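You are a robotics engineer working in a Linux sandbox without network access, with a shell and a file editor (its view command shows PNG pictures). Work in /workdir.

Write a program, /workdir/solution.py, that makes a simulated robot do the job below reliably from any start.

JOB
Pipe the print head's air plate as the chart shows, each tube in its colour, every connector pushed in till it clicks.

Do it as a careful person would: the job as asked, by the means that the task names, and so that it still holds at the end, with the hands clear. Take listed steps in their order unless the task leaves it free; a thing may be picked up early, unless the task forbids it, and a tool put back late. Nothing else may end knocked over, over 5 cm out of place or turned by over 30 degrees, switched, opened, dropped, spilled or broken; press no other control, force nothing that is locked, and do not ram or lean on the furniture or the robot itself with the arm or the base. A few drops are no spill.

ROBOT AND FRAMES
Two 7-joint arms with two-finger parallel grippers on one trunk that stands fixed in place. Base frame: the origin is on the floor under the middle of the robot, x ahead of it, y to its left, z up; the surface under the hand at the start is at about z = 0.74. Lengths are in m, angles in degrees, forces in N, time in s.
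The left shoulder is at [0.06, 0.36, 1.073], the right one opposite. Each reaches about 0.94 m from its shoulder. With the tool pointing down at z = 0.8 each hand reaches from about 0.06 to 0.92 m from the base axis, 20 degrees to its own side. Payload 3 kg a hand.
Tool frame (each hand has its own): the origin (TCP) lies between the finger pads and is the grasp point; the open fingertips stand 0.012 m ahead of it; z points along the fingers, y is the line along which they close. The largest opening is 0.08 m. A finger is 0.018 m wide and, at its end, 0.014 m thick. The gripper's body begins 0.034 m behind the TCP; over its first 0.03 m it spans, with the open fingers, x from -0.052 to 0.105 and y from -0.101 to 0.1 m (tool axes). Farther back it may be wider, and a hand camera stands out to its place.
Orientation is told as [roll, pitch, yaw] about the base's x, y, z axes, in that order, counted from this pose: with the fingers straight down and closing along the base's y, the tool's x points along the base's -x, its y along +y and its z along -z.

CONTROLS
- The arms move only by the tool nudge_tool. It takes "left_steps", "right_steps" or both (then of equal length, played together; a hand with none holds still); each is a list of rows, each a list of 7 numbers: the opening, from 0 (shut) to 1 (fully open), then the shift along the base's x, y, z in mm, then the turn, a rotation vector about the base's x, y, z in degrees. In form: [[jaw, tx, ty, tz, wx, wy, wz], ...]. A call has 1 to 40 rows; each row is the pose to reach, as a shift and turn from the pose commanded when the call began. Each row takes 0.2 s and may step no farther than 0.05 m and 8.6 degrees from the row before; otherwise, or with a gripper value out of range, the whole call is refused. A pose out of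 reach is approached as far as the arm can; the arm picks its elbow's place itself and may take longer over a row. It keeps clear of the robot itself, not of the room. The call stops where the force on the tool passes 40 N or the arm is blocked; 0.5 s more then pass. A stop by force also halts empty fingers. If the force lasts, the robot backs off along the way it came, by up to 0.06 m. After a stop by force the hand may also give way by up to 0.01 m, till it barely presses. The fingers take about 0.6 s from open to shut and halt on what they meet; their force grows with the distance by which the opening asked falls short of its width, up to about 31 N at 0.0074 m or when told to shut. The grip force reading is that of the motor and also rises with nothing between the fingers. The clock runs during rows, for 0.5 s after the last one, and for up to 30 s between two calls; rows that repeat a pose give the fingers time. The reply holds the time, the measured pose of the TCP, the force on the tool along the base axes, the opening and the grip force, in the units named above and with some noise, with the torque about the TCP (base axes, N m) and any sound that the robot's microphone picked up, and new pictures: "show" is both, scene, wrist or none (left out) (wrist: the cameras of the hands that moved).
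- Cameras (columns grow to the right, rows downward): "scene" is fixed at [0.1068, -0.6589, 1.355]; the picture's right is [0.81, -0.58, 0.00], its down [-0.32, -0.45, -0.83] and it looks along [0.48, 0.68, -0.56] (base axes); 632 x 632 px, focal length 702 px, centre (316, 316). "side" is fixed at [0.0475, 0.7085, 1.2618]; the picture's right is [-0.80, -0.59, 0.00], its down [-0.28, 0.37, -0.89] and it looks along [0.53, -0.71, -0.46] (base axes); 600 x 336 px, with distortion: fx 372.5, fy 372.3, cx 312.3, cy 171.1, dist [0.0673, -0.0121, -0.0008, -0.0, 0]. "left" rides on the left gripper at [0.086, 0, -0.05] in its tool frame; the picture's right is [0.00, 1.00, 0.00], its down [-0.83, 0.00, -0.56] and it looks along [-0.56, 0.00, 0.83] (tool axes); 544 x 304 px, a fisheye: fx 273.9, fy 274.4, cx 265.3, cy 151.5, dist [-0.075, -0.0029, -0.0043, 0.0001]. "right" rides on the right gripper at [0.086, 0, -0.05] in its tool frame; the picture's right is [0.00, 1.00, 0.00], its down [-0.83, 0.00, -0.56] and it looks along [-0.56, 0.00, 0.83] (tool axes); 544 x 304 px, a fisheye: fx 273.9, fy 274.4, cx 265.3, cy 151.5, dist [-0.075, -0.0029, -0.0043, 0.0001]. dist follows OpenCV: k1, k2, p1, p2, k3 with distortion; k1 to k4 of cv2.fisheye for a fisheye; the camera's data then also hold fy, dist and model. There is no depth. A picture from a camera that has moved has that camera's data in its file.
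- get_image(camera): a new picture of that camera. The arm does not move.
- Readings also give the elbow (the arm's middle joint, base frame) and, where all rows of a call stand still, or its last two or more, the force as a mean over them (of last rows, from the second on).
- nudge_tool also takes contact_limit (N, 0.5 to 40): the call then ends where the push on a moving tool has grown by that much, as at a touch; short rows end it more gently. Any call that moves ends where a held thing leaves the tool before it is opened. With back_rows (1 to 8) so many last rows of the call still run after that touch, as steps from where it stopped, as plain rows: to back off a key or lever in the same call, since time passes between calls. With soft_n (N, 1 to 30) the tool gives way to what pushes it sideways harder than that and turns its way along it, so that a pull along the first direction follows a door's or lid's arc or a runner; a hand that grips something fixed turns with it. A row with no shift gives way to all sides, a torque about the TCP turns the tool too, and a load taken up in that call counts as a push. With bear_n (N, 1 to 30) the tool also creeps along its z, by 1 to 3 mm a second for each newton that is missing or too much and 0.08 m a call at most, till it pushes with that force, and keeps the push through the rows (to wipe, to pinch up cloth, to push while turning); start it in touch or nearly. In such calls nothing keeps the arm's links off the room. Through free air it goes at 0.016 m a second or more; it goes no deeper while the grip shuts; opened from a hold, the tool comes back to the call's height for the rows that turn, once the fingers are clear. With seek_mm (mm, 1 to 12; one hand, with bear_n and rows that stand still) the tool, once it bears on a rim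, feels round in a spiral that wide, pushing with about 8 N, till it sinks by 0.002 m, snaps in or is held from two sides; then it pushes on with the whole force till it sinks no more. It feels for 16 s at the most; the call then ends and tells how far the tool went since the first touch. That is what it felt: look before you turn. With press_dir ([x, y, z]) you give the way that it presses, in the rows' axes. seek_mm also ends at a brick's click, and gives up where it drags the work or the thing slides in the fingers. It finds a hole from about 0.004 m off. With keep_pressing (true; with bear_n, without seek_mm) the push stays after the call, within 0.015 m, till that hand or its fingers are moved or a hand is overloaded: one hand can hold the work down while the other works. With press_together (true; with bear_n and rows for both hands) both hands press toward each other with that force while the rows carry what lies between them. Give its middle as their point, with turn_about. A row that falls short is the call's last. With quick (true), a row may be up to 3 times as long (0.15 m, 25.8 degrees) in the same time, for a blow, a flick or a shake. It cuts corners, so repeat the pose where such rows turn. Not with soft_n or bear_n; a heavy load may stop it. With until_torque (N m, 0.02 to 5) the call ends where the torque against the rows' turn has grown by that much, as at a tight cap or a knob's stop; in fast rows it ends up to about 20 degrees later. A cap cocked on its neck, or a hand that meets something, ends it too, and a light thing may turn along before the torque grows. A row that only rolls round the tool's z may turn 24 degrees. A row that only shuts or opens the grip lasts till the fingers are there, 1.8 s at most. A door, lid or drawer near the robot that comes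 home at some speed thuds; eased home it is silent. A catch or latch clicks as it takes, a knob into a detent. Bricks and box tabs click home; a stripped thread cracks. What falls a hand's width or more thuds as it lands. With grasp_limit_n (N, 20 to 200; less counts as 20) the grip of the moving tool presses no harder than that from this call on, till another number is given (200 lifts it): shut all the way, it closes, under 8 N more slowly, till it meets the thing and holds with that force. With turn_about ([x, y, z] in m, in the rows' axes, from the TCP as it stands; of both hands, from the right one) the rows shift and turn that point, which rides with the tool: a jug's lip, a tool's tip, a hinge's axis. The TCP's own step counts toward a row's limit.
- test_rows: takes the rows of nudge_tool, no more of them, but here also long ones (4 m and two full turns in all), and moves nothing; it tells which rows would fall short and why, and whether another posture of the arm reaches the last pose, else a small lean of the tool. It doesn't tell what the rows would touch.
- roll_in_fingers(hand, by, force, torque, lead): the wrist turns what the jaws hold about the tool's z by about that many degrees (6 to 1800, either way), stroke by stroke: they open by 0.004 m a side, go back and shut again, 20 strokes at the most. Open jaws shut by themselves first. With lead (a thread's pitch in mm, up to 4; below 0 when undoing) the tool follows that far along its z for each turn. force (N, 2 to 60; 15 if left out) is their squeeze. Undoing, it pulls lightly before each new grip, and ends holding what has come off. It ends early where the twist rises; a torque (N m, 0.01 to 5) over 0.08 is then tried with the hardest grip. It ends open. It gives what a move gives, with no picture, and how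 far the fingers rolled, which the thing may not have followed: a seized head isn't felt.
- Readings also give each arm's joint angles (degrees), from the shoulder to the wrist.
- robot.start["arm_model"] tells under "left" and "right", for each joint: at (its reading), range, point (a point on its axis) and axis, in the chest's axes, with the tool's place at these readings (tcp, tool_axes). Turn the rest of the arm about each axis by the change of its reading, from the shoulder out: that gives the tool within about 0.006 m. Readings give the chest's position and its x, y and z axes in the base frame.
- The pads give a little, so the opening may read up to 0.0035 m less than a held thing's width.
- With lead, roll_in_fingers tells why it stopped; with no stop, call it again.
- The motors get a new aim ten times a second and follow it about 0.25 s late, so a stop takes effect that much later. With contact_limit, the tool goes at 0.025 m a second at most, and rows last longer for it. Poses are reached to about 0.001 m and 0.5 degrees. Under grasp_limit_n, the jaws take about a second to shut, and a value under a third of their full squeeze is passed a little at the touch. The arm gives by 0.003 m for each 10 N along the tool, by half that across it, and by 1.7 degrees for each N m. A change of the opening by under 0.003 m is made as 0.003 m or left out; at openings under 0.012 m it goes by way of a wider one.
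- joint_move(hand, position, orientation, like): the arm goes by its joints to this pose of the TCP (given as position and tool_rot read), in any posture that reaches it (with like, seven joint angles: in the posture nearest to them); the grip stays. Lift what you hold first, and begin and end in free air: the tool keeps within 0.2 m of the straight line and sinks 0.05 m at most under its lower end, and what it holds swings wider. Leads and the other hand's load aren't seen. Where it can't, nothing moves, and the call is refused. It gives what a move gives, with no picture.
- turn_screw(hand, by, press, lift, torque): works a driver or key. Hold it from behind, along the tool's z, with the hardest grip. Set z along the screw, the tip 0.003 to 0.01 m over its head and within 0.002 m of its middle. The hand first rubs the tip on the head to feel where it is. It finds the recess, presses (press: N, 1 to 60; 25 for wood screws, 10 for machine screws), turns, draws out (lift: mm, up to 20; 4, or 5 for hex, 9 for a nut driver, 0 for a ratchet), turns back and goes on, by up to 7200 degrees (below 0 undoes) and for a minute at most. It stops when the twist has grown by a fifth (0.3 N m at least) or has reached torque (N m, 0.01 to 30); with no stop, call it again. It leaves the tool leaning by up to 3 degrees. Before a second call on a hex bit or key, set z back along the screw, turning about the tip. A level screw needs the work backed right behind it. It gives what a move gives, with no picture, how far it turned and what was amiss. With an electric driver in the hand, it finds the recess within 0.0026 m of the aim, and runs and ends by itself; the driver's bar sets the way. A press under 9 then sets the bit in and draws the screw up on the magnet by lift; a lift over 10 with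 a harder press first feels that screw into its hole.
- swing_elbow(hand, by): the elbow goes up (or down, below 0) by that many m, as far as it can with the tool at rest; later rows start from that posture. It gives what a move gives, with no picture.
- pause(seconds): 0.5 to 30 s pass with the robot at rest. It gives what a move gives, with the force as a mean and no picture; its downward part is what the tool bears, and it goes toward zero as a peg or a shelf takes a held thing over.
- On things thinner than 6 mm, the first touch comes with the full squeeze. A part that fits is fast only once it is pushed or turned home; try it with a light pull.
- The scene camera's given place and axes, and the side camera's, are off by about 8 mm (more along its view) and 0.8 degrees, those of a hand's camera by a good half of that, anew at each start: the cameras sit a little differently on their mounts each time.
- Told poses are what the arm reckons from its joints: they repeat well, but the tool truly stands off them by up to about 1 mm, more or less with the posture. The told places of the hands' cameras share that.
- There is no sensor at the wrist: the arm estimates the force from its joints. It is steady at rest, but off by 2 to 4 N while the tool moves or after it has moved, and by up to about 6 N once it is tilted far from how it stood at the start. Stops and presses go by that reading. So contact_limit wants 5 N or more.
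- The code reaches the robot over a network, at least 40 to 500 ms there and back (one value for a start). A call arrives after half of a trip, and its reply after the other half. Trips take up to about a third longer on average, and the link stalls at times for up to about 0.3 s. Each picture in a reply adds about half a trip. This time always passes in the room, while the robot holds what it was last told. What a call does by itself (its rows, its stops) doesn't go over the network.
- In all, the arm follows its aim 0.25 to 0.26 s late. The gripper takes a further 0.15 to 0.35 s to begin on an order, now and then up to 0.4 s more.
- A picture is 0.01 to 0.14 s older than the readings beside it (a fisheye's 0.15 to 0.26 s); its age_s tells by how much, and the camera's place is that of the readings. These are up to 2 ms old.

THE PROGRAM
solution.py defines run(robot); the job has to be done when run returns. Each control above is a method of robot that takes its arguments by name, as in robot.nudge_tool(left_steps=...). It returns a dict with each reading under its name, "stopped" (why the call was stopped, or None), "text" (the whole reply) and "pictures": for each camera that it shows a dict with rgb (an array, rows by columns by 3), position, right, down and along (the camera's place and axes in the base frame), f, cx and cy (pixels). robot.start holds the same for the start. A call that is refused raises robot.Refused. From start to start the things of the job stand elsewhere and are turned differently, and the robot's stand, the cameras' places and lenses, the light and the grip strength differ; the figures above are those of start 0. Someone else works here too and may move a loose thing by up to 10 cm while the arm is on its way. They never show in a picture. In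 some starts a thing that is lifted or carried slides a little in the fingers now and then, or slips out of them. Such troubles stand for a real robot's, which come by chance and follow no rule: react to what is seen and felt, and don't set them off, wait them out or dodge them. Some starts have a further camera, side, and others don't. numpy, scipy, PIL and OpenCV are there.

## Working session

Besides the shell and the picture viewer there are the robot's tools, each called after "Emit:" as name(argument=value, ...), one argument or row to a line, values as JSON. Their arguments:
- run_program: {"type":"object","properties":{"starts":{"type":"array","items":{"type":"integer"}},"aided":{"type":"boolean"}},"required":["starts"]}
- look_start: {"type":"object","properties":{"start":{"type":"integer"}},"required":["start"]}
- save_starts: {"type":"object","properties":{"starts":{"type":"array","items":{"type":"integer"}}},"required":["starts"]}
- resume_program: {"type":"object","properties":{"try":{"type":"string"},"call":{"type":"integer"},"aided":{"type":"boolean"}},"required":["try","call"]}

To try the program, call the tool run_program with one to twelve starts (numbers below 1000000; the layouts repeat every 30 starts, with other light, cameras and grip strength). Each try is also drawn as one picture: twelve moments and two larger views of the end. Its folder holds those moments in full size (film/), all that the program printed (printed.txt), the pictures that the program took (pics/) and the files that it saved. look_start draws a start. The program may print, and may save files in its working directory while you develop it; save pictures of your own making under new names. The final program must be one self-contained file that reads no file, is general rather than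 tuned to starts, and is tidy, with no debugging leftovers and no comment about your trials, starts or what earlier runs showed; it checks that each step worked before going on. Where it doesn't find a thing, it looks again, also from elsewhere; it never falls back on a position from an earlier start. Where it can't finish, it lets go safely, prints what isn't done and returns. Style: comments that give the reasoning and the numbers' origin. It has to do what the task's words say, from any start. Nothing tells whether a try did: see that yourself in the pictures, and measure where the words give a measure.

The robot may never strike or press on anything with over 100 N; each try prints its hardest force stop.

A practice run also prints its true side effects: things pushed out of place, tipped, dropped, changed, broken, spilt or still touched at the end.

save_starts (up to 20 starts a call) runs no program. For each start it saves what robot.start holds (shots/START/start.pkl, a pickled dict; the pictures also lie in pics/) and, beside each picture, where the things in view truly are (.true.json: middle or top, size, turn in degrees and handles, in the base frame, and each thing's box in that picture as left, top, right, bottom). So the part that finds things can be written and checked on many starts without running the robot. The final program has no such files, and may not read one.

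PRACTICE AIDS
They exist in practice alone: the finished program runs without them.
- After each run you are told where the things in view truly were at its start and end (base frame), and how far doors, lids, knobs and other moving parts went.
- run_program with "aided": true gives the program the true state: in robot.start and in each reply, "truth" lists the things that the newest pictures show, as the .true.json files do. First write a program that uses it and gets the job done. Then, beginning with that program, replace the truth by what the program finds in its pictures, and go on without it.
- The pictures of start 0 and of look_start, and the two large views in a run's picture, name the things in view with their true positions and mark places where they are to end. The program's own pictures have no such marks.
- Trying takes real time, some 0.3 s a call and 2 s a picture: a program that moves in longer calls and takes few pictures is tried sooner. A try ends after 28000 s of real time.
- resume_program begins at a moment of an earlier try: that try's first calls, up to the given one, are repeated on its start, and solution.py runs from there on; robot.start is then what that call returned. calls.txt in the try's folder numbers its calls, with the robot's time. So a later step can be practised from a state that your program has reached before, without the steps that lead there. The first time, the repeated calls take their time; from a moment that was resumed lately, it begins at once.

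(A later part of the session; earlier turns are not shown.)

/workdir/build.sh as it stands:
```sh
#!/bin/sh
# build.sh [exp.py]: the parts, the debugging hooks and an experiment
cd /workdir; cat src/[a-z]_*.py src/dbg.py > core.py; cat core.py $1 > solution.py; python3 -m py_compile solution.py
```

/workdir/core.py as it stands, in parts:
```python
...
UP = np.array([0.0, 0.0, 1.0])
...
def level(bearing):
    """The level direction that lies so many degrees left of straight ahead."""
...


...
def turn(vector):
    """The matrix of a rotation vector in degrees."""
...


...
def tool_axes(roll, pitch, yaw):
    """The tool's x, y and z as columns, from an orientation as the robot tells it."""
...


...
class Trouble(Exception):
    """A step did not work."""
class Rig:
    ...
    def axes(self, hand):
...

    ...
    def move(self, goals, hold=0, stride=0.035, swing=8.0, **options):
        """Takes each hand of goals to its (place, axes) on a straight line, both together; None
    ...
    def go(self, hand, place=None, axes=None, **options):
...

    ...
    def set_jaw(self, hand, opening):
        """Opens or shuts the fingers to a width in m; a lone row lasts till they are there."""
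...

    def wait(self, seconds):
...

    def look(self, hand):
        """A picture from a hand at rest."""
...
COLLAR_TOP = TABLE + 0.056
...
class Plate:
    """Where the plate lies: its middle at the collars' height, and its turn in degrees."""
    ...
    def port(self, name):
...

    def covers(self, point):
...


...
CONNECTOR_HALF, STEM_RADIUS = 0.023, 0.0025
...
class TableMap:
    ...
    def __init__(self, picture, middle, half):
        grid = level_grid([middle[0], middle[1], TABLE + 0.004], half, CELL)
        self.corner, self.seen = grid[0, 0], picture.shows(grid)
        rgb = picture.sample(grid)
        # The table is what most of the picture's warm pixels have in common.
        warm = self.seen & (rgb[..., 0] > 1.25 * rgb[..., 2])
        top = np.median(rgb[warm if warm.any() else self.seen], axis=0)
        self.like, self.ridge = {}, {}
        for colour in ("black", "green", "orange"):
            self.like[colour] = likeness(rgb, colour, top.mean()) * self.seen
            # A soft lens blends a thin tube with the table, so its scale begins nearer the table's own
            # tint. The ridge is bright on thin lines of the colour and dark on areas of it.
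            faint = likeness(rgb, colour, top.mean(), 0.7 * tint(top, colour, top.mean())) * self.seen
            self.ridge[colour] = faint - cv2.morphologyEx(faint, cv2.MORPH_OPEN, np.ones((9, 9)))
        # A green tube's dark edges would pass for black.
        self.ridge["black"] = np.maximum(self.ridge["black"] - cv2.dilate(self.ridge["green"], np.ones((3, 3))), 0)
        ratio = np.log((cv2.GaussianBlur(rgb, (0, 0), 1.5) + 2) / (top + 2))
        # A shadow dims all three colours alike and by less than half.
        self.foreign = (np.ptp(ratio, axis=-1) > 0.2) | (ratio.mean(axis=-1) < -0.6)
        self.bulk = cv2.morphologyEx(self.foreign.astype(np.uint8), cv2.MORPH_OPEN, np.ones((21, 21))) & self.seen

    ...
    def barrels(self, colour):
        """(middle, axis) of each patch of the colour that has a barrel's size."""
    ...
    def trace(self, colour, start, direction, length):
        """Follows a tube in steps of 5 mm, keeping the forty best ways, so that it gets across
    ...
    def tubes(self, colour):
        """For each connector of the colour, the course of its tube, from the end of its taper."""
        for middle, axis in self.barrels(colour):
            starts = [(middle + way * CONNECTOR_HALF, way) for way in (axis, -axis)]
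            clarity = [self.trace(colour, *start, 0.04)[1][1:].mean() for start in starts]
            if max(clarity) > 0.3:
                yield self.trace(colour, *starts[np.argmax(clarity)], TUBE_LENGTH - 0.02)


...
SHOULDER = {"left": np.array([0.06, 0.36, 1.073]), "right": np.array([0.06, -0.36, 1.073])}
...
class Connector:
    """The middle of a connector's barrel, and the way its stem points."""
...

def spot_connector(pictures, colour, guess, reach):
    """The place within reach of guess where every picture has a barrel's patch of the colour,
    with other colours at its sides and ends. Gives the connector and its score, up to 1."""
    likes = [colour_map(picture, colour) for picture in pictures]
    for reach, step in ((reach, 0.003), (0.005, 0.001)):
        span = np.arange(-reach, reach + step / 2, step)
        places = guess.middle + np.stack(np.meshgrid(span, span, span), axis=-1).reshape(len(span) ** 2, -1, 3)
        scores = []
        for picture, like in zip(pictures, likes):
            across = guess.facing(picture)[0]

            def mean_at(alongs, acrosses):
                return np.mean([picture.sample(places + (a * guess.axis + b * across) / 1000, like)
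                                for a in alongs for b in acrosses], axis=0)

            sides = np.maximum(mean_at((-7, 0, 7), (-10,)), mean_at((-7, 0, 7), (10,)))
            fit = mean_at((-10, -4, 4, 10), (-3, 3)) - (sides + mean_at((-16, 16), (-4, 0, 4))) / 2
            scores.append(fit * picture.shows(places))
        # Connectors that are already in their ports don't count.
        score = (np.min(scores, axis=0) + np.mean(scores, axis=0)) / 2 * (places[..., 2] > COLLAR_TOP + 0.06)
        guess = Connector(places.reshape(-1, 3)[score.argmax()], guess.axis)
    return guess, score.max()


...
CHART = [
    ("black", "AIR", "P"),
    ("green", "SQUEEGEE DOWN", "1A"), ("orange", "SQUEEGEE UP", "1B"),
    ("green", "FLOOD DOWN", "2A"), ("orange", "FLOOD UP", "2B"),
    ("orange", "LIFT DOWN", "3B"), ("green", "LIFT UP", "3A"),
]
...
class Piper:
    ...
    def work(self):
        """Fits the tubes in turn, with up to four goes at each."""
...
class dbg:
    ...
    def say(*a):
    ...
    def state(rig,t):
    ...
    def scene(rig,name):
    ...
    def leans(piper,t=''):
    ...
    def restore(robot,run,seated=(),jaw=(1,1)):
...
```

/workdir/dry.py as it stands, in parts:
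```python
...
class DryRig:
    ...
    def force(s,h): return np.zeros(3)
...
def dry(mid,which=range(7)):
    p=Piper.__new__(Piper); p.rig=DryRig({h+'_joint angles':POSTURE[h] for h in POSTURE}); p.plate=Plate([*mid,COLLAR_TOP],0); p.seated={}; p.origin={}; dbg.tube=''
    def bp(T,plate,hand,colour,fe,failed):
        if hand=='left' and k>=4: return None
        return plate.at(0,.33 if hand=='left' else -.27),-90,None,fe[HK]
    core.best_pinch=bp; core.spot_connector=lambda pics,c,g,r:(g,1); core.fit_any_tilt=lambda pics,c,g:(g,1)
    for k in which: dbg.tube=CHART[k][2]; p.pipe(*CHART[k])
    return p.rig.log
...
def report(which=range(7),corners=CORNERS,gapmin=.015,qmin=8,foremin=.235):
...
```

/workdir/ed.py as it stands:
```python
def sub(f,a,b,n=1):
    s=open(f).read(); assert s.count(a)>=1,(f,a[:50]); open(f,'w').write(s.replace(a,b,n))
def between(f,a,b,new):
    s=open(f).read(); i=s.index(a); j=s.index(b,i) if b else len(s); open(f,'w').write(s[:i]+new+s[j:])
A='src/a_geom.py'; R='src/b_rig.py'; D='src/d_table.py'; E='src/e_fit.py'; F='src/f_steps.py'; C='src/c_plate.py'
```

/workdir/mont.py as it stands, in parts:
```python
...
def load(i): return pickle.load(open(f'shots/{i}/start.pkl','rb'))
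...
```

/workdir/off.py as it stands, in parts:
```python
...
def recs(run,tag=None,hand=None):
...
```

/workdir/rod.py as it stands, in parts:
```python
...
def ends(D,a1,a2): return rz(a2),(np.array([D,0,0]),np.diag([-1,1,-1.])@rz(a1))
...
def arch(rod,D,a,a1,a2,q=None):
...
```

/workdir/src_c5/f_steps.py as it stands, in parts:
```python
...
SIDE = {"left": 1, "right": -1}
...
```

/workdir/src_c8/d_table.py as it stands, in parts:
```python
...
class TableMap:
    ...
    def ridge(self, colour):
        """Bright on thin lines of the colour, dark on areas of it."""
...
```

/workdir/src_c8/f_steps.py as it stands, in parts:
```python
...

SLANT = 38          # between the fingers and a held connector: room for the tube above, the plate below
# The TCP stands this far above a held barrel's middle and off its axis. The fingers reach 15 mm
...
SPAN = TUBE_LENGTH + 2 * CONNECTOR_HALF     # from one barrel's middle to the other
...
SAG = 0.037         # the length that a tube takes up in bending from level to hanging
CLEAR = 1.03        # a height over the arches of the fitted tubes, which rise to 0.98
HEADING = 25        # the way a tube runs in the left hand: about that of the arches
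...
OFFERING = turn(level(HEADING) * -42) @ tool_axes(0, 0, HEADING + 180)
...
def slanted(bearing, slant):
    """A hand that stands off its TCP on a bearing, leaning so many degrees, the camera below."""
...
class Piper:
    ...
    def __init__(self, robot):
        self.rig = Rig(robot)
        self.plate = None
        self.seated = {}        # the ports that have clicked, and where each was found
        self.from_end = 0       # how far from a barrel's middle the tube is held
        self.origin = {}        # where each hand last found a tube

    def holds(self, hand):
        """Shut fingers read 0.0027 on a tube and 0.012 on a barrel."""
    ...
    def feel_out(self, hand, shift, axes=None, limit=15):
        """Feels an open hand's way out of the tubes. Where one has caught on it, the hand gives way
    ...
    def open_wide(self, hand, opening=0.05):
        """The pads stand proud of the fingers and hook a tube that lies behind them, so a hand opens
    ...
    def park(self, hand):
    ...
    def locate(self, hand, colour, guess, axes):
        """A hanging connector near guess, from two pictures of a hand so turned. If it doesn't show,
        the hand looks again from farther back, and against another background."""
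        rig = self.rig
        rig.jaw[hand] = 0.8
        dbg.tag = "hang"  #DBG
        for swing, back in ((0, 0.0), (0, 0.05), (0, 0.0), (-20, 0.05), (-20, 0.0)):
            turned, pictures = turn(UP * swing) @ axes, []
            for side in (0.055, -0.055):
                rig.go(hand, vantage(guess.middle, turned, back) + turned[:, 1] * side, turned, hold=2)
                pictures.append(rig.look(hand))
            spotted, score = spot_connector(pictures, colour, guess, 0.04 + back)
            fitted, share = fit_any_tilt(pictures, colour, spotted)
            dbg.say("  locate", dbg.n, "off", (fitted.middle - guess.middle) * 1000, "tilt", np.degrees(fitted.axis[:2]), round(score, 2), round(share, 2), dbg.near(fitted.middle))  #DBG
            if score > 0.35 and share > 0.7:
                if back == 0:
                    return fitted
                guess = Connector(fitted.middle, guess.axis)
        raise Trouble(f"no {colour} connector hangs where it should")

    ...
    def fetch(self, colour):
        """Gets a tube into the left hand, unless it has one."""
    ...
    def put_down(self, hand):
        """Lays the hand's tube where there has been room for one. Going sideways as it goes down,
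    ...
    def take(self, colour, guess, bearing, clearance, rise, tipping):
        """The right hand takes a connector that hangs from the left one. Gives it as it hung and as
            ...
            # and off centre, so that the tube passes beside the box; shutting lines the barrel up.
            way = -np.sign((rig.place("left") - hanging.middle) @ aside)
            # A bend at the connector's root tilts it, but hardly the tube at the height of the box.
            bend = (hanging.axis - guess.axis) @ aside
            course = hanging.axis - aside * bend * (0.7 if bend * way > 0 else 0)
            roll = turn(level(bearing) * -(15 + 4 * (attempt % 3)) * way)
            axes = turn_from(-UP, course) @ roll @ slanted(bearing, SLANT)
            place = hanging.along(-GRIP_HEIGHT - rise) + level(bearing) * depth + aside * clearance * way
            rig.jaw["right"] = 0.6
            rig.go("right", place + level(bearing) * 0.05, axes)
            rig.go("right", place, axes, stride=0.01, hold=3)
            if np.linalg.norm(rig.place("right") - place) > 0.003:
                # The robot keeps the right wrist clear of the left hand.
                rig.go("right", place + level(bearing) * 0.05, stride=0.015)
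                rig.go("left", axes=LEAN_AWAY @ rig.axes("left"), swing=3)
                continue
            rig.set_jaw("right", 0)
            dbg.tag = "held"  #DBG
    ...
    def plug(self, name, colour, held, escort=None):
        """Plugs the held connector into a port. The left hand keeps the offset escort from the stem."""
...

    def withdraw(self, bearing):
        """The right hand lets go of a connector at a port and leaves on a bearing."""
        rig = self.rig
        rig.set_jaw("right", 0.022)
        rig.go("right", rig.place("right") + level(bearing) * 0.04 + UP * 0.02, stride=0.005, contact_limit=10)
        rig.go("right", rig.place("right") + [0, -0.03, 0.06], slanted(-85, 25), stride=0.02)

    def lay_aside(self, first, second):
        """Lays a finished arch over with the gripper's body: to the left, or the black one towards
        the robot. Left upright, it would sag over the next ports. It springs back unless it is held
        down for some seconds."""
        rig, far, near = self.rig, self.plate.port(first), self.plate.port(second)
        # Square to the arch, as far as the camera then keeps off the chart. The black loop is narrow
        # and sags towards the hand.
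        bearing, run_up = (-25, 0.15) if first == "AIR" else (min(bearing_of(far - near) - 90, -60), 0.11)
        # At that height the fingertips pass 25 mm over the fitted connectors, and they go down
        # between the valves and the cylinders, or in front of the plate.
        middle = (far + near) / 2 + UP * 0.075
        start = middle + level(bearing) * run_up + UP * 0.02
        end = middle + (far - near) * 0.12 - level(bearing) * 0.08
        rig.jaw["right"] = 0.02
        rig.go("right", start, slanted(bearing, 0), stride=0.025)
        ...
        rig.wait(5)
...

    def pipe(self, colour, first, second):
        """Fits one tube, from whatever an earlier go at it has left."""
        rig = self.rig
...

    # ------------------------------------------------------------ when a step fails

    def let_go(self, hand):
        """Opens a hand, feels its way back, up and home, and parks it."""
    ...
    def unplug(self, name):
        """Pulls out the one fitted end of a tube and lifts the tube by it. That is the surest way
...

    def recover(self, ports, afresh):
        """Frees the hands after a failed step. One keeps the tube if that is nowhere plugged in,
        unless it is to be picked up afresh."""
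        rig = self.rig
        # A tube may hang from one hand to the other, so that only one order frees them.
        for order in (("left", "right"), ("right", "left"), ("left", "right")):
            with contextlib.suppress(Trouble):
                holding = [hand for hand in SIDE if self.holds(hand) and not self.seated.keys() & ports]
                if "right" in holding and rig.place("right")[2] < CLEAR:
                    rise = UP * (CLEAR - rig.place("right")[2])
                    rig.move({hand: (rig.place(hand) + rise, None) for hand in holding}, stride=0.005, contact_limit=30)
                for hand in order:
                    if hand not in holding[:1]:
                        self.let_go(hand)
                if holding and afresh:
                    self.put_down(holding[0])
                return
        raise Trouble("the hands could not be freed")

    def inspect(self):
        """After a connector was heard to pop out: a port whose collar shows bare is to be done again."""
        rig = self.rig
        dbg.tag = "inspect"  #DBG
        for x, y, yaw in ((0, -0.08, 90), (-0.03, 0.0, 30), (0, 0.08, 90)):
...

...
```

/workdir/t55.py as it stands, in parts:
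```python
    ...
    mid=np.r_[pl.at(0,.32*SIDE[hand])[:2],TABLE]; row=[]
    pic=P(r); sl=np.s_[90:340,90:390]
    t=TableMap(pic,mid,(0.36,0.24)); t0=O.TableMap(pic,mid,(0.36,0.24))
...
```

```bash
cd /workdir && python3 - <<'E'
from ed import *
sub(D,'''        self.ridge["black"] = np.maximum(self.ridge["black"] - cv2.dilate(self.ridge["green"], np.ones((3, 3))), 0)
''','''        self.ridge["black"] *= 1 - cv2.dilate(self.like["green"], np.ones((5, 5)))
''')
E
./build.sh; python3 t57.py; python3 t56.py | cut -c1-40; python3 t55.py
```

```text
black 13 [[0.66, 0.68, 0.8, 0.85], [0.7, 0.73, 0.79, 0.89], [0.0, 0.0, 0.0, 0.0]]
green 39 [[0.87, 0.88, 0.91, 0.93], [0.83, 0.86, 0.88, 0.92], [0.0, 0.0, 0.0, 0.0]]
orange 40 [[0.64, 0.69, 0.8, 0.89], [0.49, 0.58, 0.78, 0.88], [0.0, 0.0, 0.0, 0.0]]
31 0.3 lb:.74.71 lg:.76.79.72.67 lo:.67.
32 0.2 lb:.63.64.12 lg:.71.71.64.61 lo:.
33 0.4 lb:.54.58 lg:.60.62.49.46 lo:.57.
34 0.4 lb:.45.61 lg:.67.67.55.45 lo:.67.
35 0.3 lb:.89.84 lg:.96.96.76.85 lo:.61.
36 0.0 lb:.56.33 lg:.66.62.51.38 lo:.59.
38 0.3 lb:.61.66 lg:.70.67.47.40 lo:.64.
39 0.3 lb:.88.87.13 lg:.91.88.89.86 lo:.
40 0.3 lb:.52.54 lg:.62.65.54.46 lo:.50.
42 0 lb:.56.61 lg:.58.60.50.47 lo:.62.60
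44 0.2 lb:.82.13.82 lg:.82.90.79.76 lo:.
46 0.3 lb:.67.68 lg:.71.71.62.58 lo:.57.
47 0.3 lb:.56.63 lg:.70.74.64.58 lo:.56.
48 0.4 lb:.57.57 lg:.54.62.50.44 lo:.54.
50 0.5 lb:.56.57 lg:.61.65.46.36 lo:.64.
51 0.1 lb:.62.12.64 lg:.66.67.51.48 lo:.
53 2.5 lb:.74 lg:.75.66.64.55 lo:.57.54 
54 0.8 lb:.81.82 lg:.74.77.73.74 lo:.65.
56 0.0 lb:.75.74.17 lg:.72.74.69.65 lo:.
57 0.5 lb:.47.60 lg:.57.60.45.44 lo:.56.
58 0.8 lb:.81.82.17 lg:.87.88.75.74 lo:.
59 0.2 lb:.49.30 lg:.66.55.47.40 lo:.53.
```

View /workdir/v/a.png

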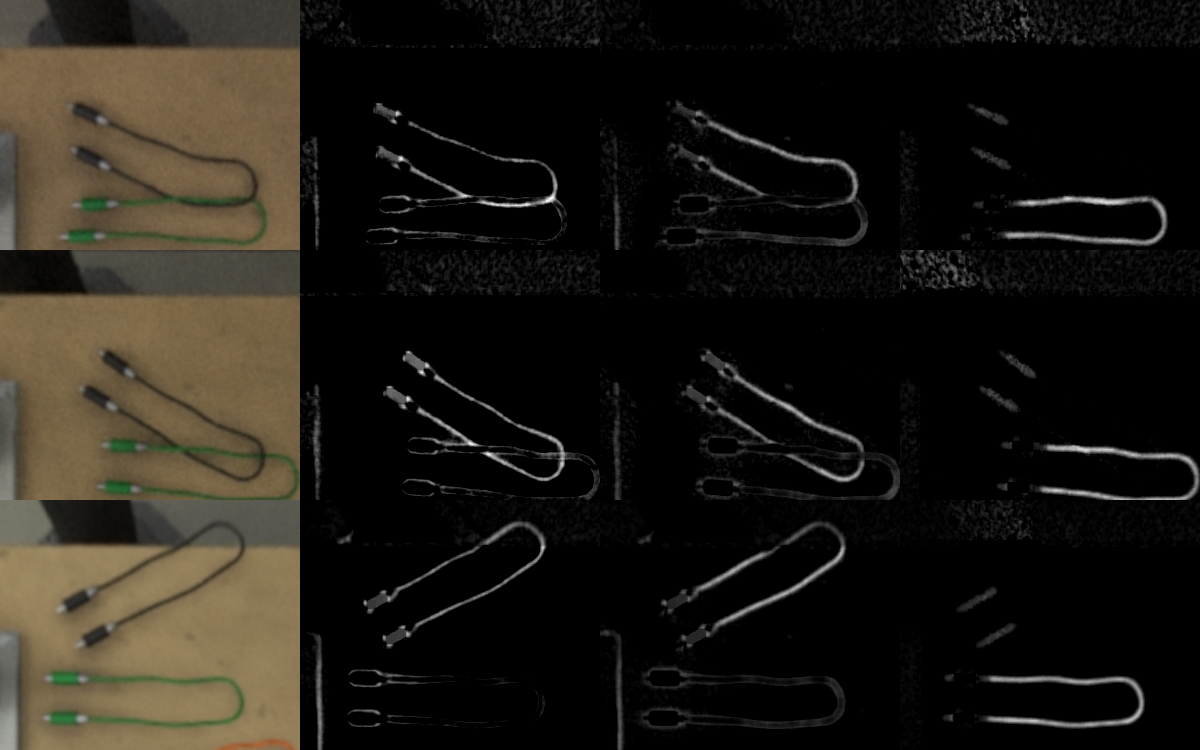

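```bash
cd /workdir && sed -i "s/for run,hand,cols in .*/for run,hand,cols in (('046_start53','left','black'),):/; s/sl=np.s_\[90:340,90:390\]/sl=np.s_[130:430,90:390]/" t55.py && cat >> t55.py <<'E'
for mid,ax in t.barrels('black'):
    print(mid,pl.covers(mid),[t.trace('black',mid+w*CONNECTOR_HALF,w,.04)[1][1:].mean() for w in (ax,-ax)])
E
python3 t55.py
```

```text
[0.50456664 0.12057808 0.744     ] True [np.float32(0.031930044), np.float32(0.18335399)]
[0.57079457 0.30371477 0.744     ] False [np.float32(0.26447028), np.float32(0.015029326)]
[0.61023542 0.29924892 0.744     ] False [np.float32(0.7047204), np.float32(0.008090981)]
[0.97836797 0.46241999 0.744     ] False [np.float32(0.0), np.float32(0.034081716)]
```

View /workdir/v/a.png

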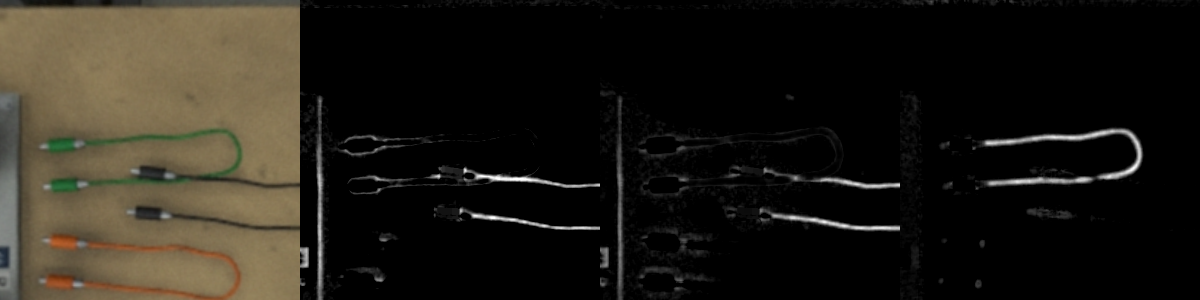

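```bash
cd /workdir && python3 - <<'E'
from ed import *
sub(D,'*= 1 - cv2.dilate(self.like["green"], np.ones((5, 5)))','*= 1 - 0.7 * cv2.dilate(self.like["green"], np.ones((5, 5)))')
sub(D,'self.trace(colour, *start, 0.04)','self.trace(colour, *start, 0.06)')

# --- withdraw
between(F,'    def withdraw(self, bearing):','    def lay_aside(','''    def withdraw(self, bearing):
        """The right hand lets go of a connector at a port and leaves on a bearing."""
        rig = self.rig
        rig.set_jaw("right", 0.022)
        rig.go("right", rig.place("right") + level(bearing) * 0.035 + UP * 0.02, stride=0.005, contact_limit=10)
        if bearing < -110:
            # The left end of the gripper's body lies 6 cm deep in the last arch, and would hook it in rising.
            rig.go("right", rig.place("right") + level(-50) * 0.055 + UP * 0.012, stride=0.005, contact_limit=10)
        self.feel_out("right", [0, -0.03, 0.05], slanted(-85, 25))

''')

# --- heights
sub(E,'''def spot_connector(pictures, colour, guess, reach):
    """The place within reach of guess where every picture has a barrel's patch of the colour,
    with other colours at its sides and ends. Gives the connector and its score, up to 1."""''','''def spot_connector(pictures, colour, guess, reach, heights):
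    """The place within reach of guess and between two heights where every picture has a barrel's patch
    of the colour, with other colours at its sides and ends. Gives the connector and its score, up to 1."""''')
sub(E,'''        # Connectors that are already in their ports don't count.
        score = (np.min(scores, axis=0) + np.mean(scores, axis=0)) / 2 * (places[..., 2] > COLLAR_TOP + 0.06)
''','''        score = (np.min(scores, axis=0) + np.mean(scores, axis=0)) / 2
        score *= (heights[0] < places[..., 2]) & (places[..., 2] < heights[1])
''')
sub(F,'''        rig.jaw[hand] = 0.8
        dbg.tag = "hang"  #DBG
''','''        rig.jaw[hand] = 0.8
        # Neither the fitted connectors count, nor the tube's other end, which hangs some 0.12 m higher.
        heights = (COLLAR_TOP + 0.06, guess.middle[2] + 0.06)
        dbg.tag = "hang"  #DBG
''')
sub(F,'spot_connector(pictures, colour, guess, 0.04 + back)','spot_connector(pictures, colour, guess, 0.04 + back, heights)')
sub(F,'''            rig.jaw["right"] = 0.6
''','''            if (place + HAND_CORNERS @ axes.T)[:, 2].min() < COLLAR_TOP + 0.04:
                raise Trouble("the connector hangs too low to be taken")
            rig.jaw["right"] = 0.6
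''')
sub(F,'''SLANT = 38 ''','''# What may be lowest of a hand, in its tool frame: the fingertips, the body's ends and the camera.
HAND_CORNERS = np.array([[0, 0, 0.015], [0, 0.1, -0.034], [0, -0.1, -0.034], [0.105, 0, -0.034], [0.12, 0, -0.064]])
SLANT = 38 ''')

# --- pipe in two parts
between(F,'    def pipe(self, colour, first, second):','    # ------------------------------------------------------------ when a step fails','''    def inwards(self, name):
        """How far the left hand stays off a port. Turned to offer a tube it reaches from 0.5 to 0.87 m;
        beyond that the tube has to slant."""
        distance = np.linalg.norm((self.plate.port(name) - SHOULDER["left"])[:2])
        return level(135) * max(distance - 0.87, 0) + level(0) * np.clip(1.4 * (0.5 - distance), 0, 0.06)

    def first_end(self, colour, first):
        """Fetches a tube and plugs its longer end; the left hand keeps hold."""
        rig = self.rig
        self.fetch(colour)
        # It is offered beside the plate, high enough for the right hand to pass over the arches.
        below = Connector([0.48, min(self.plate.middle[1] + 0.27, 0.25), CLEAR], [-0.04, 0, -1])
        station = below.middle - level(HEADING) * 0.035 + UP * (SPAN - self.from_end - SAG)
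        rig.go("left", [*rig.place("left")[:2], station[2]], tool_axes(0, 0, -70), stride=0.025)
        waiting = below.middle + [0.07, -0.22, 0.06]
        rig.move({"left": (station, OFFERING), "right": (waiting, slanted(-60, 25))}, stride=0.025)
        rig.wait(4)         # the swing dies down in about 2 s, and the tube goes on sagging for longer
        hanging, held = self.take(colour, below, -60, 0.007, -0.0025, -1)
        self.drop = rig.place("left")[2] - hanging.middle[2]
        # 0.22 m is the rule. With 0.03 less, the other end would hang too low over the plate.
        if self.drop < 0.19:
            raise Trouble("the tube is held too near its middle")
        # The right wrist has come close under the left hand, and moves off before it turns.
        rig.go("right", rig.place("right") + level(-80) * 0.04 + UP * 0.008, slanted(-60, SLANT), stride=0.015)
        # The left hand goes along on the left, clear of the right wrist, with some slack in the tube.
        self.plug(first, colour, held, level(65) * 0.05 + self.inwards(first) + UP * (self.drop - 0.005))

    def second_end(self, colour, first, second):
        """Plugs the end that still hangs from the left hand, and lays the arch over."""
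        rig, outwards = self.rig, level(HEADING + 180)
        # It is offered to the right of the last arch. It hangs 48 mm out and 14 degrees aslant.
        place = self.plate.port(first) + outwards * 0.03 + self.inwards(first) + UP * (self.drop + 0.001)
        guess = Connector(place + outwards * 0.047 - UP * (SPAN - self.drop - 0.052), outwards * 0.25 - UP)
        rig.go("right", guess.middle + level(-80) * 0.12 + UP * 0.03, slanted(-80, 25), stride=0.025)
        rig.go("left", place, OFFERING, stride=0.015)
        rig.wait(2.5)
        held = self.take(colour, guess, -80, 0.002, 0.0013, 3)[1]
        self.open_wide("left")
        self.feel_out("left", rig.axes("left")[:, 2] * -0.03, limit=10)
        self.feel_out("left", level(115) * 0.11 + UP * 0.08, turn(level(HEADING) * 25) @ OFFERING, limit=10)
        self.park("left")
        self.plug(second, colour, held)
        self.lay_aside(first, second)
        self.park("right")
        dbg.tag = "done"; rig.look("right"); dbg.leans(self, "done")  #DBG

    def pipe(self, colour, first, second):
        """Fits one tube, from whatever an earlier go at it has left."""
        if first not in self.seated or not self.holds("left"):
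            for name in self.seated.keys() & {first, second}:
                self.unplug(name)
            self.first_end(colour, first)
        self.second_end(colour, first, second)

''')
sub(F,'''        self.origin = {} ''','''        self.drop = 0           # and how far below the left hand its longer end hangs
        self.origin = {} ''')
between(F,'    def recover(self, ports, afresh):','    def inspect(self):','''    def recover(self, ports, afresh):
        """Frees the hands after a failed step. Unless the tube is to be picked up afresh, one of them
        keeps it: the left hand, or the right one if it is nowhere plugged in."""
        rig, plugged = self.rig, self.seated.keys() & ports
        keepers = list(SIDE) if not plugged else ["left"] if plugged == {ports[0]} and not afresh else []
        # A tube may hang from one hand to the other, so that only one order frees them.
        for order in (("left", "right"), ("right", "left"), ("left", "right")):
            with contextlib.suppress(Trouble):
                holding = [hand for hand in keepers if self.holds(hand)]
                if "right" in holding and rig.place("right")[2] < CLEAR:
                    rise = UP * (CLEAR - rig.place("right")[2])
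                    rig.move({hand: (rig.place(hand) + rise, None) for hand in holding}, stride=0.005, contact_limit=30)
                for hand in order:
                    if hand not in holding[:1]:
                        self.let_go(hand)
                if holding and afresh:
                    self.put_down(holding[0])
                return
            if plugged:
                keepers = []
        raise Trouble("the hands could not be freed")

''')
E
grep -n "def work" -A22 src/f_steps.py | tail -24
```

```text
--
628:    def work(self):
629-        """Fits the tubes in turn, with up to four goes at each."""
630-        self.survey()
631-        goes = dict.fromkeys(CHART, 0)
632-        while tube := next((tube for tube in self.missing() if goes[tube] < 4), None):
633-            goes[tube] += 1
634-            dbg.state(self.rig, f"== {tube[1]}")  #DBG
635-            try:
636-                self.pipe(*tube)
637-            except Trouble as trouble:
638-                print(f"{tube[1]} to {tube[2]}: {trouble}")
639-                dbg.say("TROUBLE", trouble); dbg.state(self.rig, ""); dbg.scene(self.rig, "trouble")  #DBG
640-                self.recover(tube[1:], afresh=goes[tube] % 2 == 0)
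641-            if self.rig.popped and not any(map(self.holds, SIDE)):
642-                self.inspect()
643-
644-
645-def run(robot):
646-    piper = Piper(robot)
647-    try:
648-        piper.work()
649-    except Trouble as trouble:
650-        print(trouble)
```

```bash
cd /workdir && python3 - <<'E'
from ed import *
sub(F,'with up to four goes at each','with up to eight goes at each')
sub(F,'goes[tube] < 4','goes[tube] < 8')
sub('dry.py','core.spot_connector=lambda pics,c,g,r:(g,1)','core.spot_connector=lambda pics,c,g,r,h:(g,1)')
E
cat > exp.py <<'E'
def run(robot):
    p=dbg.restore(robot,'046_start57',seated=[n for t in CHART[:2] for n in t[1:]]+['SQUEEGEE UP'],jaw=(0,0)); rig=p.rig
    p.drop=0.219; p.from_end=0.118
    dbg.leans(p,'before')
    go=rig.go
    def go2(*a,**k):
        r=go(*a,**k); dbg.say('  F',rig.force('right')); dbg.leans(p,''); return r
    rig.go=go2
    p.withdraw(-120)
    rig.go=go
    p.survey=lambda:None
    CHART[:]=CHART[:4]
    p.work(); dbg.scene(rig,'end')
E
./build.sh exp.py; python3 -c "import dry; dry.report((0,1,2,4,6),gapmin=.010,qmin=5,foremin=.21)"
```

```text
  feel_out:758 gap (1, '0:1A', 0, 50) 0:1A 0:1B 0:2B 0:3A 0:P 1:1A 1:1B 1:2B 1:3A 1:P 2:1A 2:1B 2:2B 2:3A 2:P 3:1A 3:1B 3:2B 3:3A 3:P
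  pinch:863 right q7 (3, '0:2B') 0:2B 0:3A
  pinch:864 right q7 (-6, '0:2B') 0:2B 0:3A
  pinch:870 right q7 (-13, '0:2B') 0:2B 0:3A
  pinch:872 right q7 (-14, '0:2B') 0:2B 0:3A
  pinch:877 right q7 (-11, '0:2B') 0:2B 0:3A
  locate:819 right q4 (-6, '2:P') 2:P
  plug:1093 right q4 (1, '2:2B') 2:1B 2:2B
  plug:1105 right q4 (5, '2:2B') 2:2B
```

Emit:
resume_program(
  try="046_start57",
  call=232,
  aided=true,
)

```text
start 57: the program ran to its end; ended at 738 s after 134 calls; force stops 1, the hardest at 50 N; side effects: none; picture: runs/047_start57/film.png
truly, at the start (base frame, m): black air tube middle [0.328, 0.177, 0.743]; black tube connector middle [0.36, 0.077, 0.746], turned -154.0 degrees; black tube connector middle [0.395, 0.096, 0.746], turned -154.0 degrees; green air tube middle [0.659, 0.215, 0.743]; green tube connector middle [0.633, 0.113, 0.746], turned 15.0 degrees; green tube connector middle [0.672, 0.111, 0.746], turned 166.0 degrees; orange air tube middle [0.532, 0.227, 0.743]; orange tube connector middle [0.536, 0.123, 0.746], turned 41.0 degrees; orange tube connector middle [0.575, 0.132, 0.746], turned 41.0 degrees; green air tube middle [0.453, -0.513, 0.743]; green tube connector middle [0.381, -0.437, 0.746], turned 61.0 degrees; green tube connector middle [0.415, -0.415, 0.746], turned -160.0 degrees; orange air tube middle [0.528, -0.51, 0.743]; orange tube connector middle [0.475, -0.42, 0.746], turned 132.0 degrees; orange tube connector middle [0.513, -0.407, 0.746], turned 36.0 degrees; green air tube middle [0.46, 0.169, 0.743]
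truly, at the end (base frame, m): black air tube middle [0.397, -0.09, 0.865]; black tube connector middle [0.454, -0.054, 0.809], turned 105.0 degrees; black tube connector middle [0.456, -0.125, 0.81], turned 125.0 degrees; green air tube middle [0.515, -0.164, 0.885]; green tube connector middle [0.48, -0.256, 0.81], turned -55.0 degrees; green tube connector middle [0.607, -0.132, 0.809], turned -117.0 degrees; orange air tube middle [0.502, -0.096, 0.875]; orange tube connector middle [0.443, -0.194, 0.809], turned -96.0 degrees; orange tube connector middle [0.607, -0.074, 0.809], turned -114.0 degrees; green air tube middle [0.453, -0.513, 0.743]; green tube connector middle [0.381, -0.437, 0.746], turned 61.0 degrees; green tube connector middle [0.415, -0.415, 0.746], turned -160.0 degrees; orange air tube middle [0.528, -0.51, 0.743]; orange tube connector middle [0.475, -0.42, 0.746], turned 132.0 degrees; orange tube connector middle [0.513, -0.407, 0.746], turned 36.0 degrees; green air tube middle [0.507, -0.079, 0.875]
```

```bash
cd /workdir; cut -c1-200 runs/047_start57/log.txt | head -60
```

```text
  LEAN 1 before 1A:37/88 1B:16/165 P:57/62
  F [0.0,0.3,-1.5]
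  LEAN 3  1A:37/88 1B:15/165 P:57/62
  F [1.0,0.4,-2.3]
  LEAN 5  1A:30/96 1B:7/165 P:57/62
  F [-0.9,0.4,-2.3]
  LEAN 7  1A:33/95 1B:7/165 P:57/62
  F [-1.0,-0.8,-1.8]
  LEAN 9  1A:33/95 1B:7/165 P:57/62
== SQUEEGEE UP call 9 t 463.8 real 710 l [0.628,-0.029,1.005] [42,0,-155] op 0.0024 q [36,18,-1,113,64,23,-176] r [0.622,-0.181,0.898] [0,-25,95] op 0.0221 q [-32,29,47,121,7,36,-91]
  locate 16 off [4.7,-6.7,-2.8] tilt [-10.4,-2.9] 1.0 0.92 true [-0.2, 0.9, 0.5] tilt 11
   held 20 [7.0,-6.9] true [0.5, -0.4, 0.4] tilt 5 op 0.0122
   call 27 SHORT right 1
  elbow 27 [-148.0,16.0,164.0,159.0,69.0,32.0,-118.0]
  port 1B 2 [0.292,0.365,0.742] [-6.9,-7.3,-7.3]
   held 34 [6.9,-7.3] tip [0.1,-0.2,1.8]  true [-0.3, -1.6, 0.2] tilt 4 op 0.0119
   call 35 511.7 STOP row 5 (right hand): the force on the tool passed its limit at 50 N (t ['heard: snap']
   held 35 [6.9,-7.3] tip [0.2,2.0,-10.5] snap true [-0.3, -1.1, 0.4] tilt 1 op 0.0122
  LEAN 43 pressed 1A:53/31 1B:51/32 P:57/62
  LEAN 50 done 1A:41/79 1B:43/75 P:57/62
== FLOOD DOWN call 50 t 563.2 real 853 l [0.46,0.36,1.12] [0,0,-90] op 0.0502 q [0,-28,0,140,0,68,-90] r [0.46,-0.2,1.12] [0,-10,90] op 0.0019 q [18,-24,0,137,10,64,-76]
  best left green 0.0 [0.64,0.229,0.744] -92.4406 0.118
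  over 0.5 0.8806
   call 59 580.6 STOP row 9 (left hand): the force on the tool changed by as much as was as []
  pinched call 60 t 582.4 real 866 l [0.641,0.23,0.753] [0,0,-92] op 0.0027 q [1,40,10,114,-15,28,-70] r [0.46,-0.2,1.12] [0,-10,90] op 0.0019 q [18,-24,0,137,10,64,-76]
  locate 70 off [-4.4,-9.2,-3.3] tilt [-2.6,0.8] 0.99 0.89 true [0.4, -0.7, 0.3] tilt 3
   held 74 [7.0,-5.6] true [1.0, -0.3, 0.9] tilt 18 op 0.0119
   call 77 SHORT right 1
  elbow 77 [-43.0,4.0,64.0,132.0,50.0,25.0,-82.0]
  port FLOOD DOWN 2 [0.215,0.781,0.834] [-5.6,-5.6,-6.1]
   held 84 [6.9,-5.6] tip [0.0,-0.5,2.6]  true [-0.3, -0.8, 0.2] tilt 1 op 0.0119
   call 86 628.9 STOP row 5 (right hand): it sank and bears again, or is held from two side ['heard: snap']
   held 86 [6.9,-5.6] tip [-0.0,0.1,-10.4] snap true [-0.1, -1.1, 0.3] tilt 2 op 0.0116
  locate 97 off [4.9,-6.6,-7.8] tilt [-10.1,-2.2] 0.99 0.86 true [0.8, -1.2, 0.9] tilt 11
   held 101 [7.7,-3.6] true [-0.1, -0.0, 1.5] tilt 6 op 0.0122
   call 107 SHORT right 1
  elbow 107 [-86.0,8.0,86.0,138.0,33.0,63.0,-134.0]
  port 2A 2 [0.094,0.772,0.665] [-3.6,-3.6,-3.2]
   held 114 [7.8,-3.6] tip [0.4,-0.9,2.1]  true [0.0, -0.2, 0.9] tilt 1 op 0.0122
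   call 115 686.1 STOP row 5 (right hand): it sank and bears again, or is held from two side []
   held 115 [7.8,-3.6] tip [0.0,-0.2,-8.9]  true [0.0, -0.3, 1.0] tilt 2 op 0.0122
   call 117 688.5 STOP  ['heard: snap']
   pressed 117 24 [-2.3,-0.8,17.0] -1.6 snap
   call 118 OFF right 0.0051 0 [-56,35,54,139,14,42,-129]
  LEAN 126 pressed 1A:-3/30 1A:51/46 1B:51/40 P:58/59
  LEAN 133 done 1A:44/72 1B:45/68 2A:42/92 P:58/59
```

```bash
cd /workdir && sed -n '257,270p' runs/047_start57/calls.txt | cut -c1-420; grep -l "passed its limit" runs/04[36]_start*/log.txt; python3 - <<'E'
import pickle,glob
for n in (29,31):
    r=pickle.load(open(f'/workdir/runs/047_start57/p{n:03d}.pkl','rb'))['reply']; print(n,r['right_joint angles'],r['right_elbow'],r['right_position'],r['right_ft_force'])
E
grep -h "elbow" runs/04[36]_start*/log.txt | sed 's/.*\[//; s/\]//' | python3 -c "
import sys,numpy as np
q=np.array([list(map(float,l.split(','))) for l in sys.stdin]); print(len(q)); print(np.percentile(q,[0,5,50,95,100],axis=0).round()); print(q[np.abs(q[:,2])>100])"
```

```text
257 493.7 s joint_move
258 495.5 s nudge_tool
259 497.4 s swing_elbow
260 499.2 s nudge_tool
261 499.3 s get_image
262 501.2 s nudge_tool
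263 501.3 s get_image
264 502.6 s nudge_tool
265 504.1 s nudge_tool
266 506.1 s nudge_tool
267 511.7 s nudge_tool
268 513.5 s nudge_tool
269 516.0 s nudge_tool
270 518.9 s nudge_tool
runs/043_start39/log.txt
runs/046_start57/log.txt
29 [-132.3, 1.9, 145.7, 151.7, 78.6, 35.2, -131.1] [0.1331, -0.3489, 1.3911] [0.4749, -0.2099, 0.9051] [0.7, 0.6, -1.4]
31 [-119.7, 14.0, 139.8, 162.3, 81.9, 24.4, -131.6] [0.0991, -0.4002, 1.395] [0.4072, -0.1925, 0.9058] [0.8, 0.1, -1.0]
51
[[-164.  -26.  -26.  120.   28.   15. -138.]
 [-130.  -17.   20.  125.   32.   20. -136.]
 [ -45.    7.   58.  137.   46.   47. -123.]
 [  -2.   18.  134.  160.   80.   64.  -70.]
 [  24.   24.  163.  166.   86.   67.  -55.]]
[[-126.   19.  134.  156.   42.   43. -119.]
 [ -94.   14.  110.  146.   37.   51. -124.]
 [-164.   24.  163.  166.   50.   47. -123.]
 [-142.   18.  140.  156.   40.   50. -125.]
 [-106.    9.  122.  146.   42.   54. -128.]
 [-135.   19.  134.  156.   37.   48. -123.]
 [-101.   -5.  108.  137.   48.   67. -138.]]
```

```bash
cd /workdir && cat > exp.py <<'E'
def run(robot):
    p=dbg.restore(robot,'046_start57',seated=[n for t in CHART[:2] for n in t[1:]]+['SQUEEGEE UP'],jaw=(0,.022/.08)); rig=p.rig
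    p.drop=0.219; p.from_end=0.118
    p.recover(('SQUEEGEE UP','1B'),False); dbg.state(rig,'recovered'); dbg.leans(p,'rec')
    p.survey=lambda:None
    take=p.take; n=[0]
    def take2(colour,guess,bearing,*a):
        r=take(colour,guess,bearing,*a)
        if bearing==-80:
            n[0]+=1
            if n[0]==2:
                rig.set_jaw('right',.048); rig.go('right',rig.place('right')+level(bearing)*.05,stride=.015); raise Trouble('injected miss')
        return r
    p.take=take2
    CHART[:]=CHART[:5]
    p.work(); dbg.scene(rig,'end')
E
./build.sh exp.py
```

```text
(no output)
```

Emit:
resume_program(
  try="046_start57",
  call=235,
  aided=true,
)

```text
start 57: the program ran to its end; ended at 1005 s after 257 calls; force stops 0; side effects: none; picture: runs/048_start57/film.png
truly, at the start (base frame, m): black air tube middle [0.328, 0.177, 0.743]; black tube connector middle [0.36, 0.077, 0.746], turned -154.0 degrees; black tube connector middle [0.395, 0.096, 0.746], turned -154.0 degrees; green air tube middle [0.659, 0.215, 0.743]; green tube connector middle [0.633, 0.113, 0.746], turned 15.0 degrees; green tube connector middle [0.672, 0.111, 0.746], turned 166.0 degrees; orange air tube middle [0.532, 0.227, 0.743]; orange tube connector middle [0.536, 0.123, 0.746], turned 41.0 degrees; orange tube connector middle [0.575, 0.132, 0.746], turned 41.0 degrees; green air tube middle [0.453, -0.513, 0.743]; green tube connector middle [0.381, -0.437, 0.746], turned 61.0 degrees; green tube connector middle [0.415, -0.415, 0.746], turned -160.0 degrees; orange air tube middle [0.528, -0.51, 0.743]; orange tube connector middle [0.475, -0.42, 0.746], turned 132.0 degrees; orange tube connector middle [0.513, -0.407, 0.746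], turned 36.0 degrees; green air tube middle [0.46, 0.169, 0.743]
truly, at the end (base frame, m): black air tube middle [0.398, -0.09, 0.867]; black tube connector middle [0.454, -0.054, 0.809], turned 105.0 degrees; black tube connector middle [0.456, -0.125, 0.81], turned 125.0 degrees; green air tube middle [0.512, -0.154, 0.877]; green tube connector middle [0.48, -0.255, 0.81], turned -56.0 degrees; green tube connector middle [0.606, -0.132, 0.809], turned -116.0 degrees; orange air tube middle [0.499, -0.094, 0.87]; orange tube connector middle [0.443, -0.194, 0.81], turned -96.0 degrees; orange tube connector middle [0.605, -0.075, 0.814], turned -114.0 degrees; green air tube middle [0.453, -0.513, 0.743]; green tube connector middle [0.381, -0.437, 0.746], turned 61.0 degrees; green tube connector middle [0.415, -0.415, 0.746], turned -160.0 degrees; orange air tube middle [0.528, -0.51, 0.743]; orange tube connector middle [0.475, -0.42, 0.746], turned 132.0 degrees; orange tube connector middle [0.513, -0.407, 0.746], turned 36.0 degrees; green air tube middle [0.505, -0.074, 0.868]
FLOOD DOWN to 2A: injected miss
```

```bash
cd /workdir && ./lg.sh $(ls runs | tail -1) 12 | cut -c1-1800
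```

```text
recovered call 6 t 480.1 l [0.629,-0.029,1.005] [42,0,-155] r [0.46,-0.2,1.12] [0,-10,90]|LEAN 7 rec 1A:35/90 1B:6/165 P:57/62
== SQUEEGEE UP call 7 t 480.1|locate 14 off [5.0,-5.9,-3.8] tilt [-10.5,-3.0] 1.0 0.91 tilt 11|held 18 [8.0,-7.3]|port 1B 2 [0.097,0.556,0.621] [-7.3,-7.7,-8.6]|held 31 [8.0,-7.7] tip [-0.4,0.2,2.3] |call 32 527.9 STOP r5 sank ['snap']|held 32 [8.0,-7.7] tip [0.5,2.3,-9.9] snap|LEAN 40 pressed 1A:51/34 1B:52/33 P:57/62|LEAN 46 done 1A:46/66 1B:48/62 P:57/62
== FLOOD DOWN call 46 t 572.8|best left green 0.0 [0.64,0.229,0.744] -93.0528 0.118|over 1.0 0.8865|locate 66 off [-3.5,-9.8,-3.7] tilt [-2.5,0.9] 0.99 0.88 tilt 3|held 70 [6.9,-5.2]|call 73 SHORT right 1|elbow 73 [-51.0,6.0,73.0,132.0,46.0,24.0,-79.0]|port FLOOD DOWN 2 [0.231,0.852,0.504] [-5.2,-6.5,-6.1]|held 80 [6.8,-6.1] tip [0.2,0.4,1.7] |call 82 637.3 STOP r5 sank ['snap']|held 82 [6.8,-6.1] tip [-0.7,-1.0,-9.9] snap|locate 93 off [6.8,-8.6,-7.6] tilt [-9.9,-3.9] 0.99 0.92 tilt 11|held 97 [5.7,-5.6]|TROUBLE injected miss|call 99 t 666.4 l [0.58,-0.145,1.021] [42,0,-155] r [0.553,-0.227,0.922] [-6,-36,104]
== FLOOD DOWN call 106 t 685.6|locate 113 off [7.1,-8.7,-6.9] tilt [-9.0,-2.6] 0.99 0.9 tilt 10|held 117 [9.5,-5.6]|port 2A 2 [0.029,0.876,0.394] [-5.6,-5.2,-5.2]|held 129 [9.6,-5.2] tip [-0.3,-0.5,2.4] |call 130 730.6 STOP r5 sank ['snap']|held 130 [9.6,-5.2] tip [-0.1,0.5,-10.2] snap|LEAN 138 pressed 1A:-3/30 1A:52/42 1B:52/37 P:58/56|LEAN 145 done 1A:47/61 1B:48/58 2A:42/93 P:57/62
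== FLOOD UP call 145 t 776.8|best left orange 80|best right orange 0.0 [0.691,-0.498,0.744] -80.1984 0.083|over 1.5 0.703|call 157 800.2 STOP r10 changed by as much as was |locate 169 off [-4.4,0.1,-13.0] tilt [0.6,-5.7] 0.99 0.89 |tube 173 [7.5,11.5,0.0] 0.6444|handed call 177 t 836.6 l [0.515,0.046,1.209] [132,90,-158] r [0.501,0.0,1.36] [0,0,70]|seesaw call 184 t 844.4 l [0.515,0.044,1.258] [0,10,70] r [0.488,-0.036,1.126] [1,-80,69]|locate 195 off [-11.2,1.3,1.6] tilt [-14.5,-1.5] 0.98 0.92 |held 199 [7.8,-7.3] |call 202 SHORT right 1|elbow 202 [-52.0,-2.0,64.0,133.0,57.0,34.0,-92.0]|port FLOOD UP 2 [0.62,0.636,0.43] [-7.3,-6.9,-6.9]|held 209 [7.9,-6.9] tip [-0.6,0.0,2.1]  |call 211 897.9 STOP r5 sank ['snap']|held 211 [7.9,-6.9] tip [0.6,1.0,-9.8] snap |locate 222 off [6.1,-8.1,0.7] tilt [-9.4,-5.5] 1.0 0.84 |held 226 [7.0,-3.6] |call 233 SHORT right 1|elbow 233 [-15.0,-14.0,17.0,156.0,62.0,53.0,-129.0]|port 2B 2 [0.424,0.788,0.34] [-3.6,-4.8,-4.0]|held 240 [6.8,-4.0] tip [0.3,-0.1,1.7]  |call 241 958.5 STOP r5 sank ['snap']|held 241 [6.8,-4.0] tip [-0.0,1.0,-9.6] snap |LEAN 249 pressed 1A:5/37 1A:52/48 1B:51/47 P:57/62|LEAN 256 done 1A:48/61 1B:48/58 2A:51/78 P:57/62|
```

```bash
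cd /workdir; grep -n "pop" runs/048_start57/log.txt | head; cat > t58.py <<'E'
from off import *
run=sys.argv[1]; name=sys.argv[2]; m,yaw,trim=pickle.load(open(run+'/cal.pkl','rb')); pl=Plate(m,yaw); port=pl.port(name)
for r in recs(run):
    for t in r['truth'] or []:
        if 'connector' in t['name'] and np.linalg.norm(np.array(t['centre'])[:2]-port[:2])<.012 and t['centre'][2]<.83: print(r['n'],r['tag'],t['centre'],t['tilt'],end=' | ')
E
python3 t58.py runs/048_start57 'SQUEEGEE UP'
```

```text
12 hang [0.606, -0.075, 0.813] 4 | 14 hang [0.606, -0.075, 0.813] 4 | 18 held [0.606, -0.075, 0.813] 4 | 26 port [0.606, -0.075, 0.813] 5 | 28 port [0.606, -0.075, 0.813] 5 | 45 done [0.605, -0.075, 0.813] 6 | 48 table [0.605, -0.075, 0.813] 6 | 53 over [0.605, -0.075, 0.813] 6 | 64 hang [0.605, -0.075, 0.813] 6 | 66 hang [0.605, -0.075, 0.813] 6 | 70 held [0.605, -0.075, 0.813] 6 | 75 port [0.605, -0.075, 0.813] 6 | 77 port [0.605, -0.075, 0.813] 6 | 91 hang [0.605, -0.075, 0.813] 6 | 93 hang [0.605, -0.075, 0.813] 6 | 97 held [0.605, -0.075, 0.813] 6 | 111 hang [0.605, -0.075, 0.813] 6 | 113 hang [0.605, -0.075, 0.813] 6 | 117 held [0.605, -0.075, 0.813] 6 | 124 port [0.605, -0.075, 0.813] 6 | 126 port [0.605, -0.075, 0.813] 6 | 144 done [0.605, -0.075, 0.813] 6 | 147 table [0.605, -0.075, 0.813] 6 | 150 table [0.605, -0.075, 0.813] 6 | 155 over [0.605, -0.075, 0.813] 6 | 167 hang [0.605, -0.075, 0.813] 6 | 169 hang [0.605, -0.075, 0.813] 6 | 171 tube [0.605, -0.075, 0.813] 6 | 173 tube [0.605, -0.075, 0.813] 6 | 177 tube [0.605, -0.075, 0.813] 6 | 183 seesaw [0.605, -0.075, 0.813] 6 | 184 seesaw [0.605, -0.075, 0.813] 6 | 193 hang [0.605, -0.075, 0.813] 6 | 195 hang [0.605, -0.075, 0.813] 6 | 199 held [0.605, -0.075, 0.813] 6 | 204 port [0.605, -0.075, 0.813] 6 | 206 port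 [0.605, -0.075, 0.813] 6 | 220 hang [0.605, -0.075, 0.813] 6 | 222 hang [0.605, -0.075, 0.813] 6 | 226 held [0.605, -0.075, 0.813] 6 | 235 port [0.605, -0.075, 0.813] 6 | 237 port [0.605, -0.075, 0.813] 6 | 255 done [0.605, -0.075, 0.814] 6 | 
```

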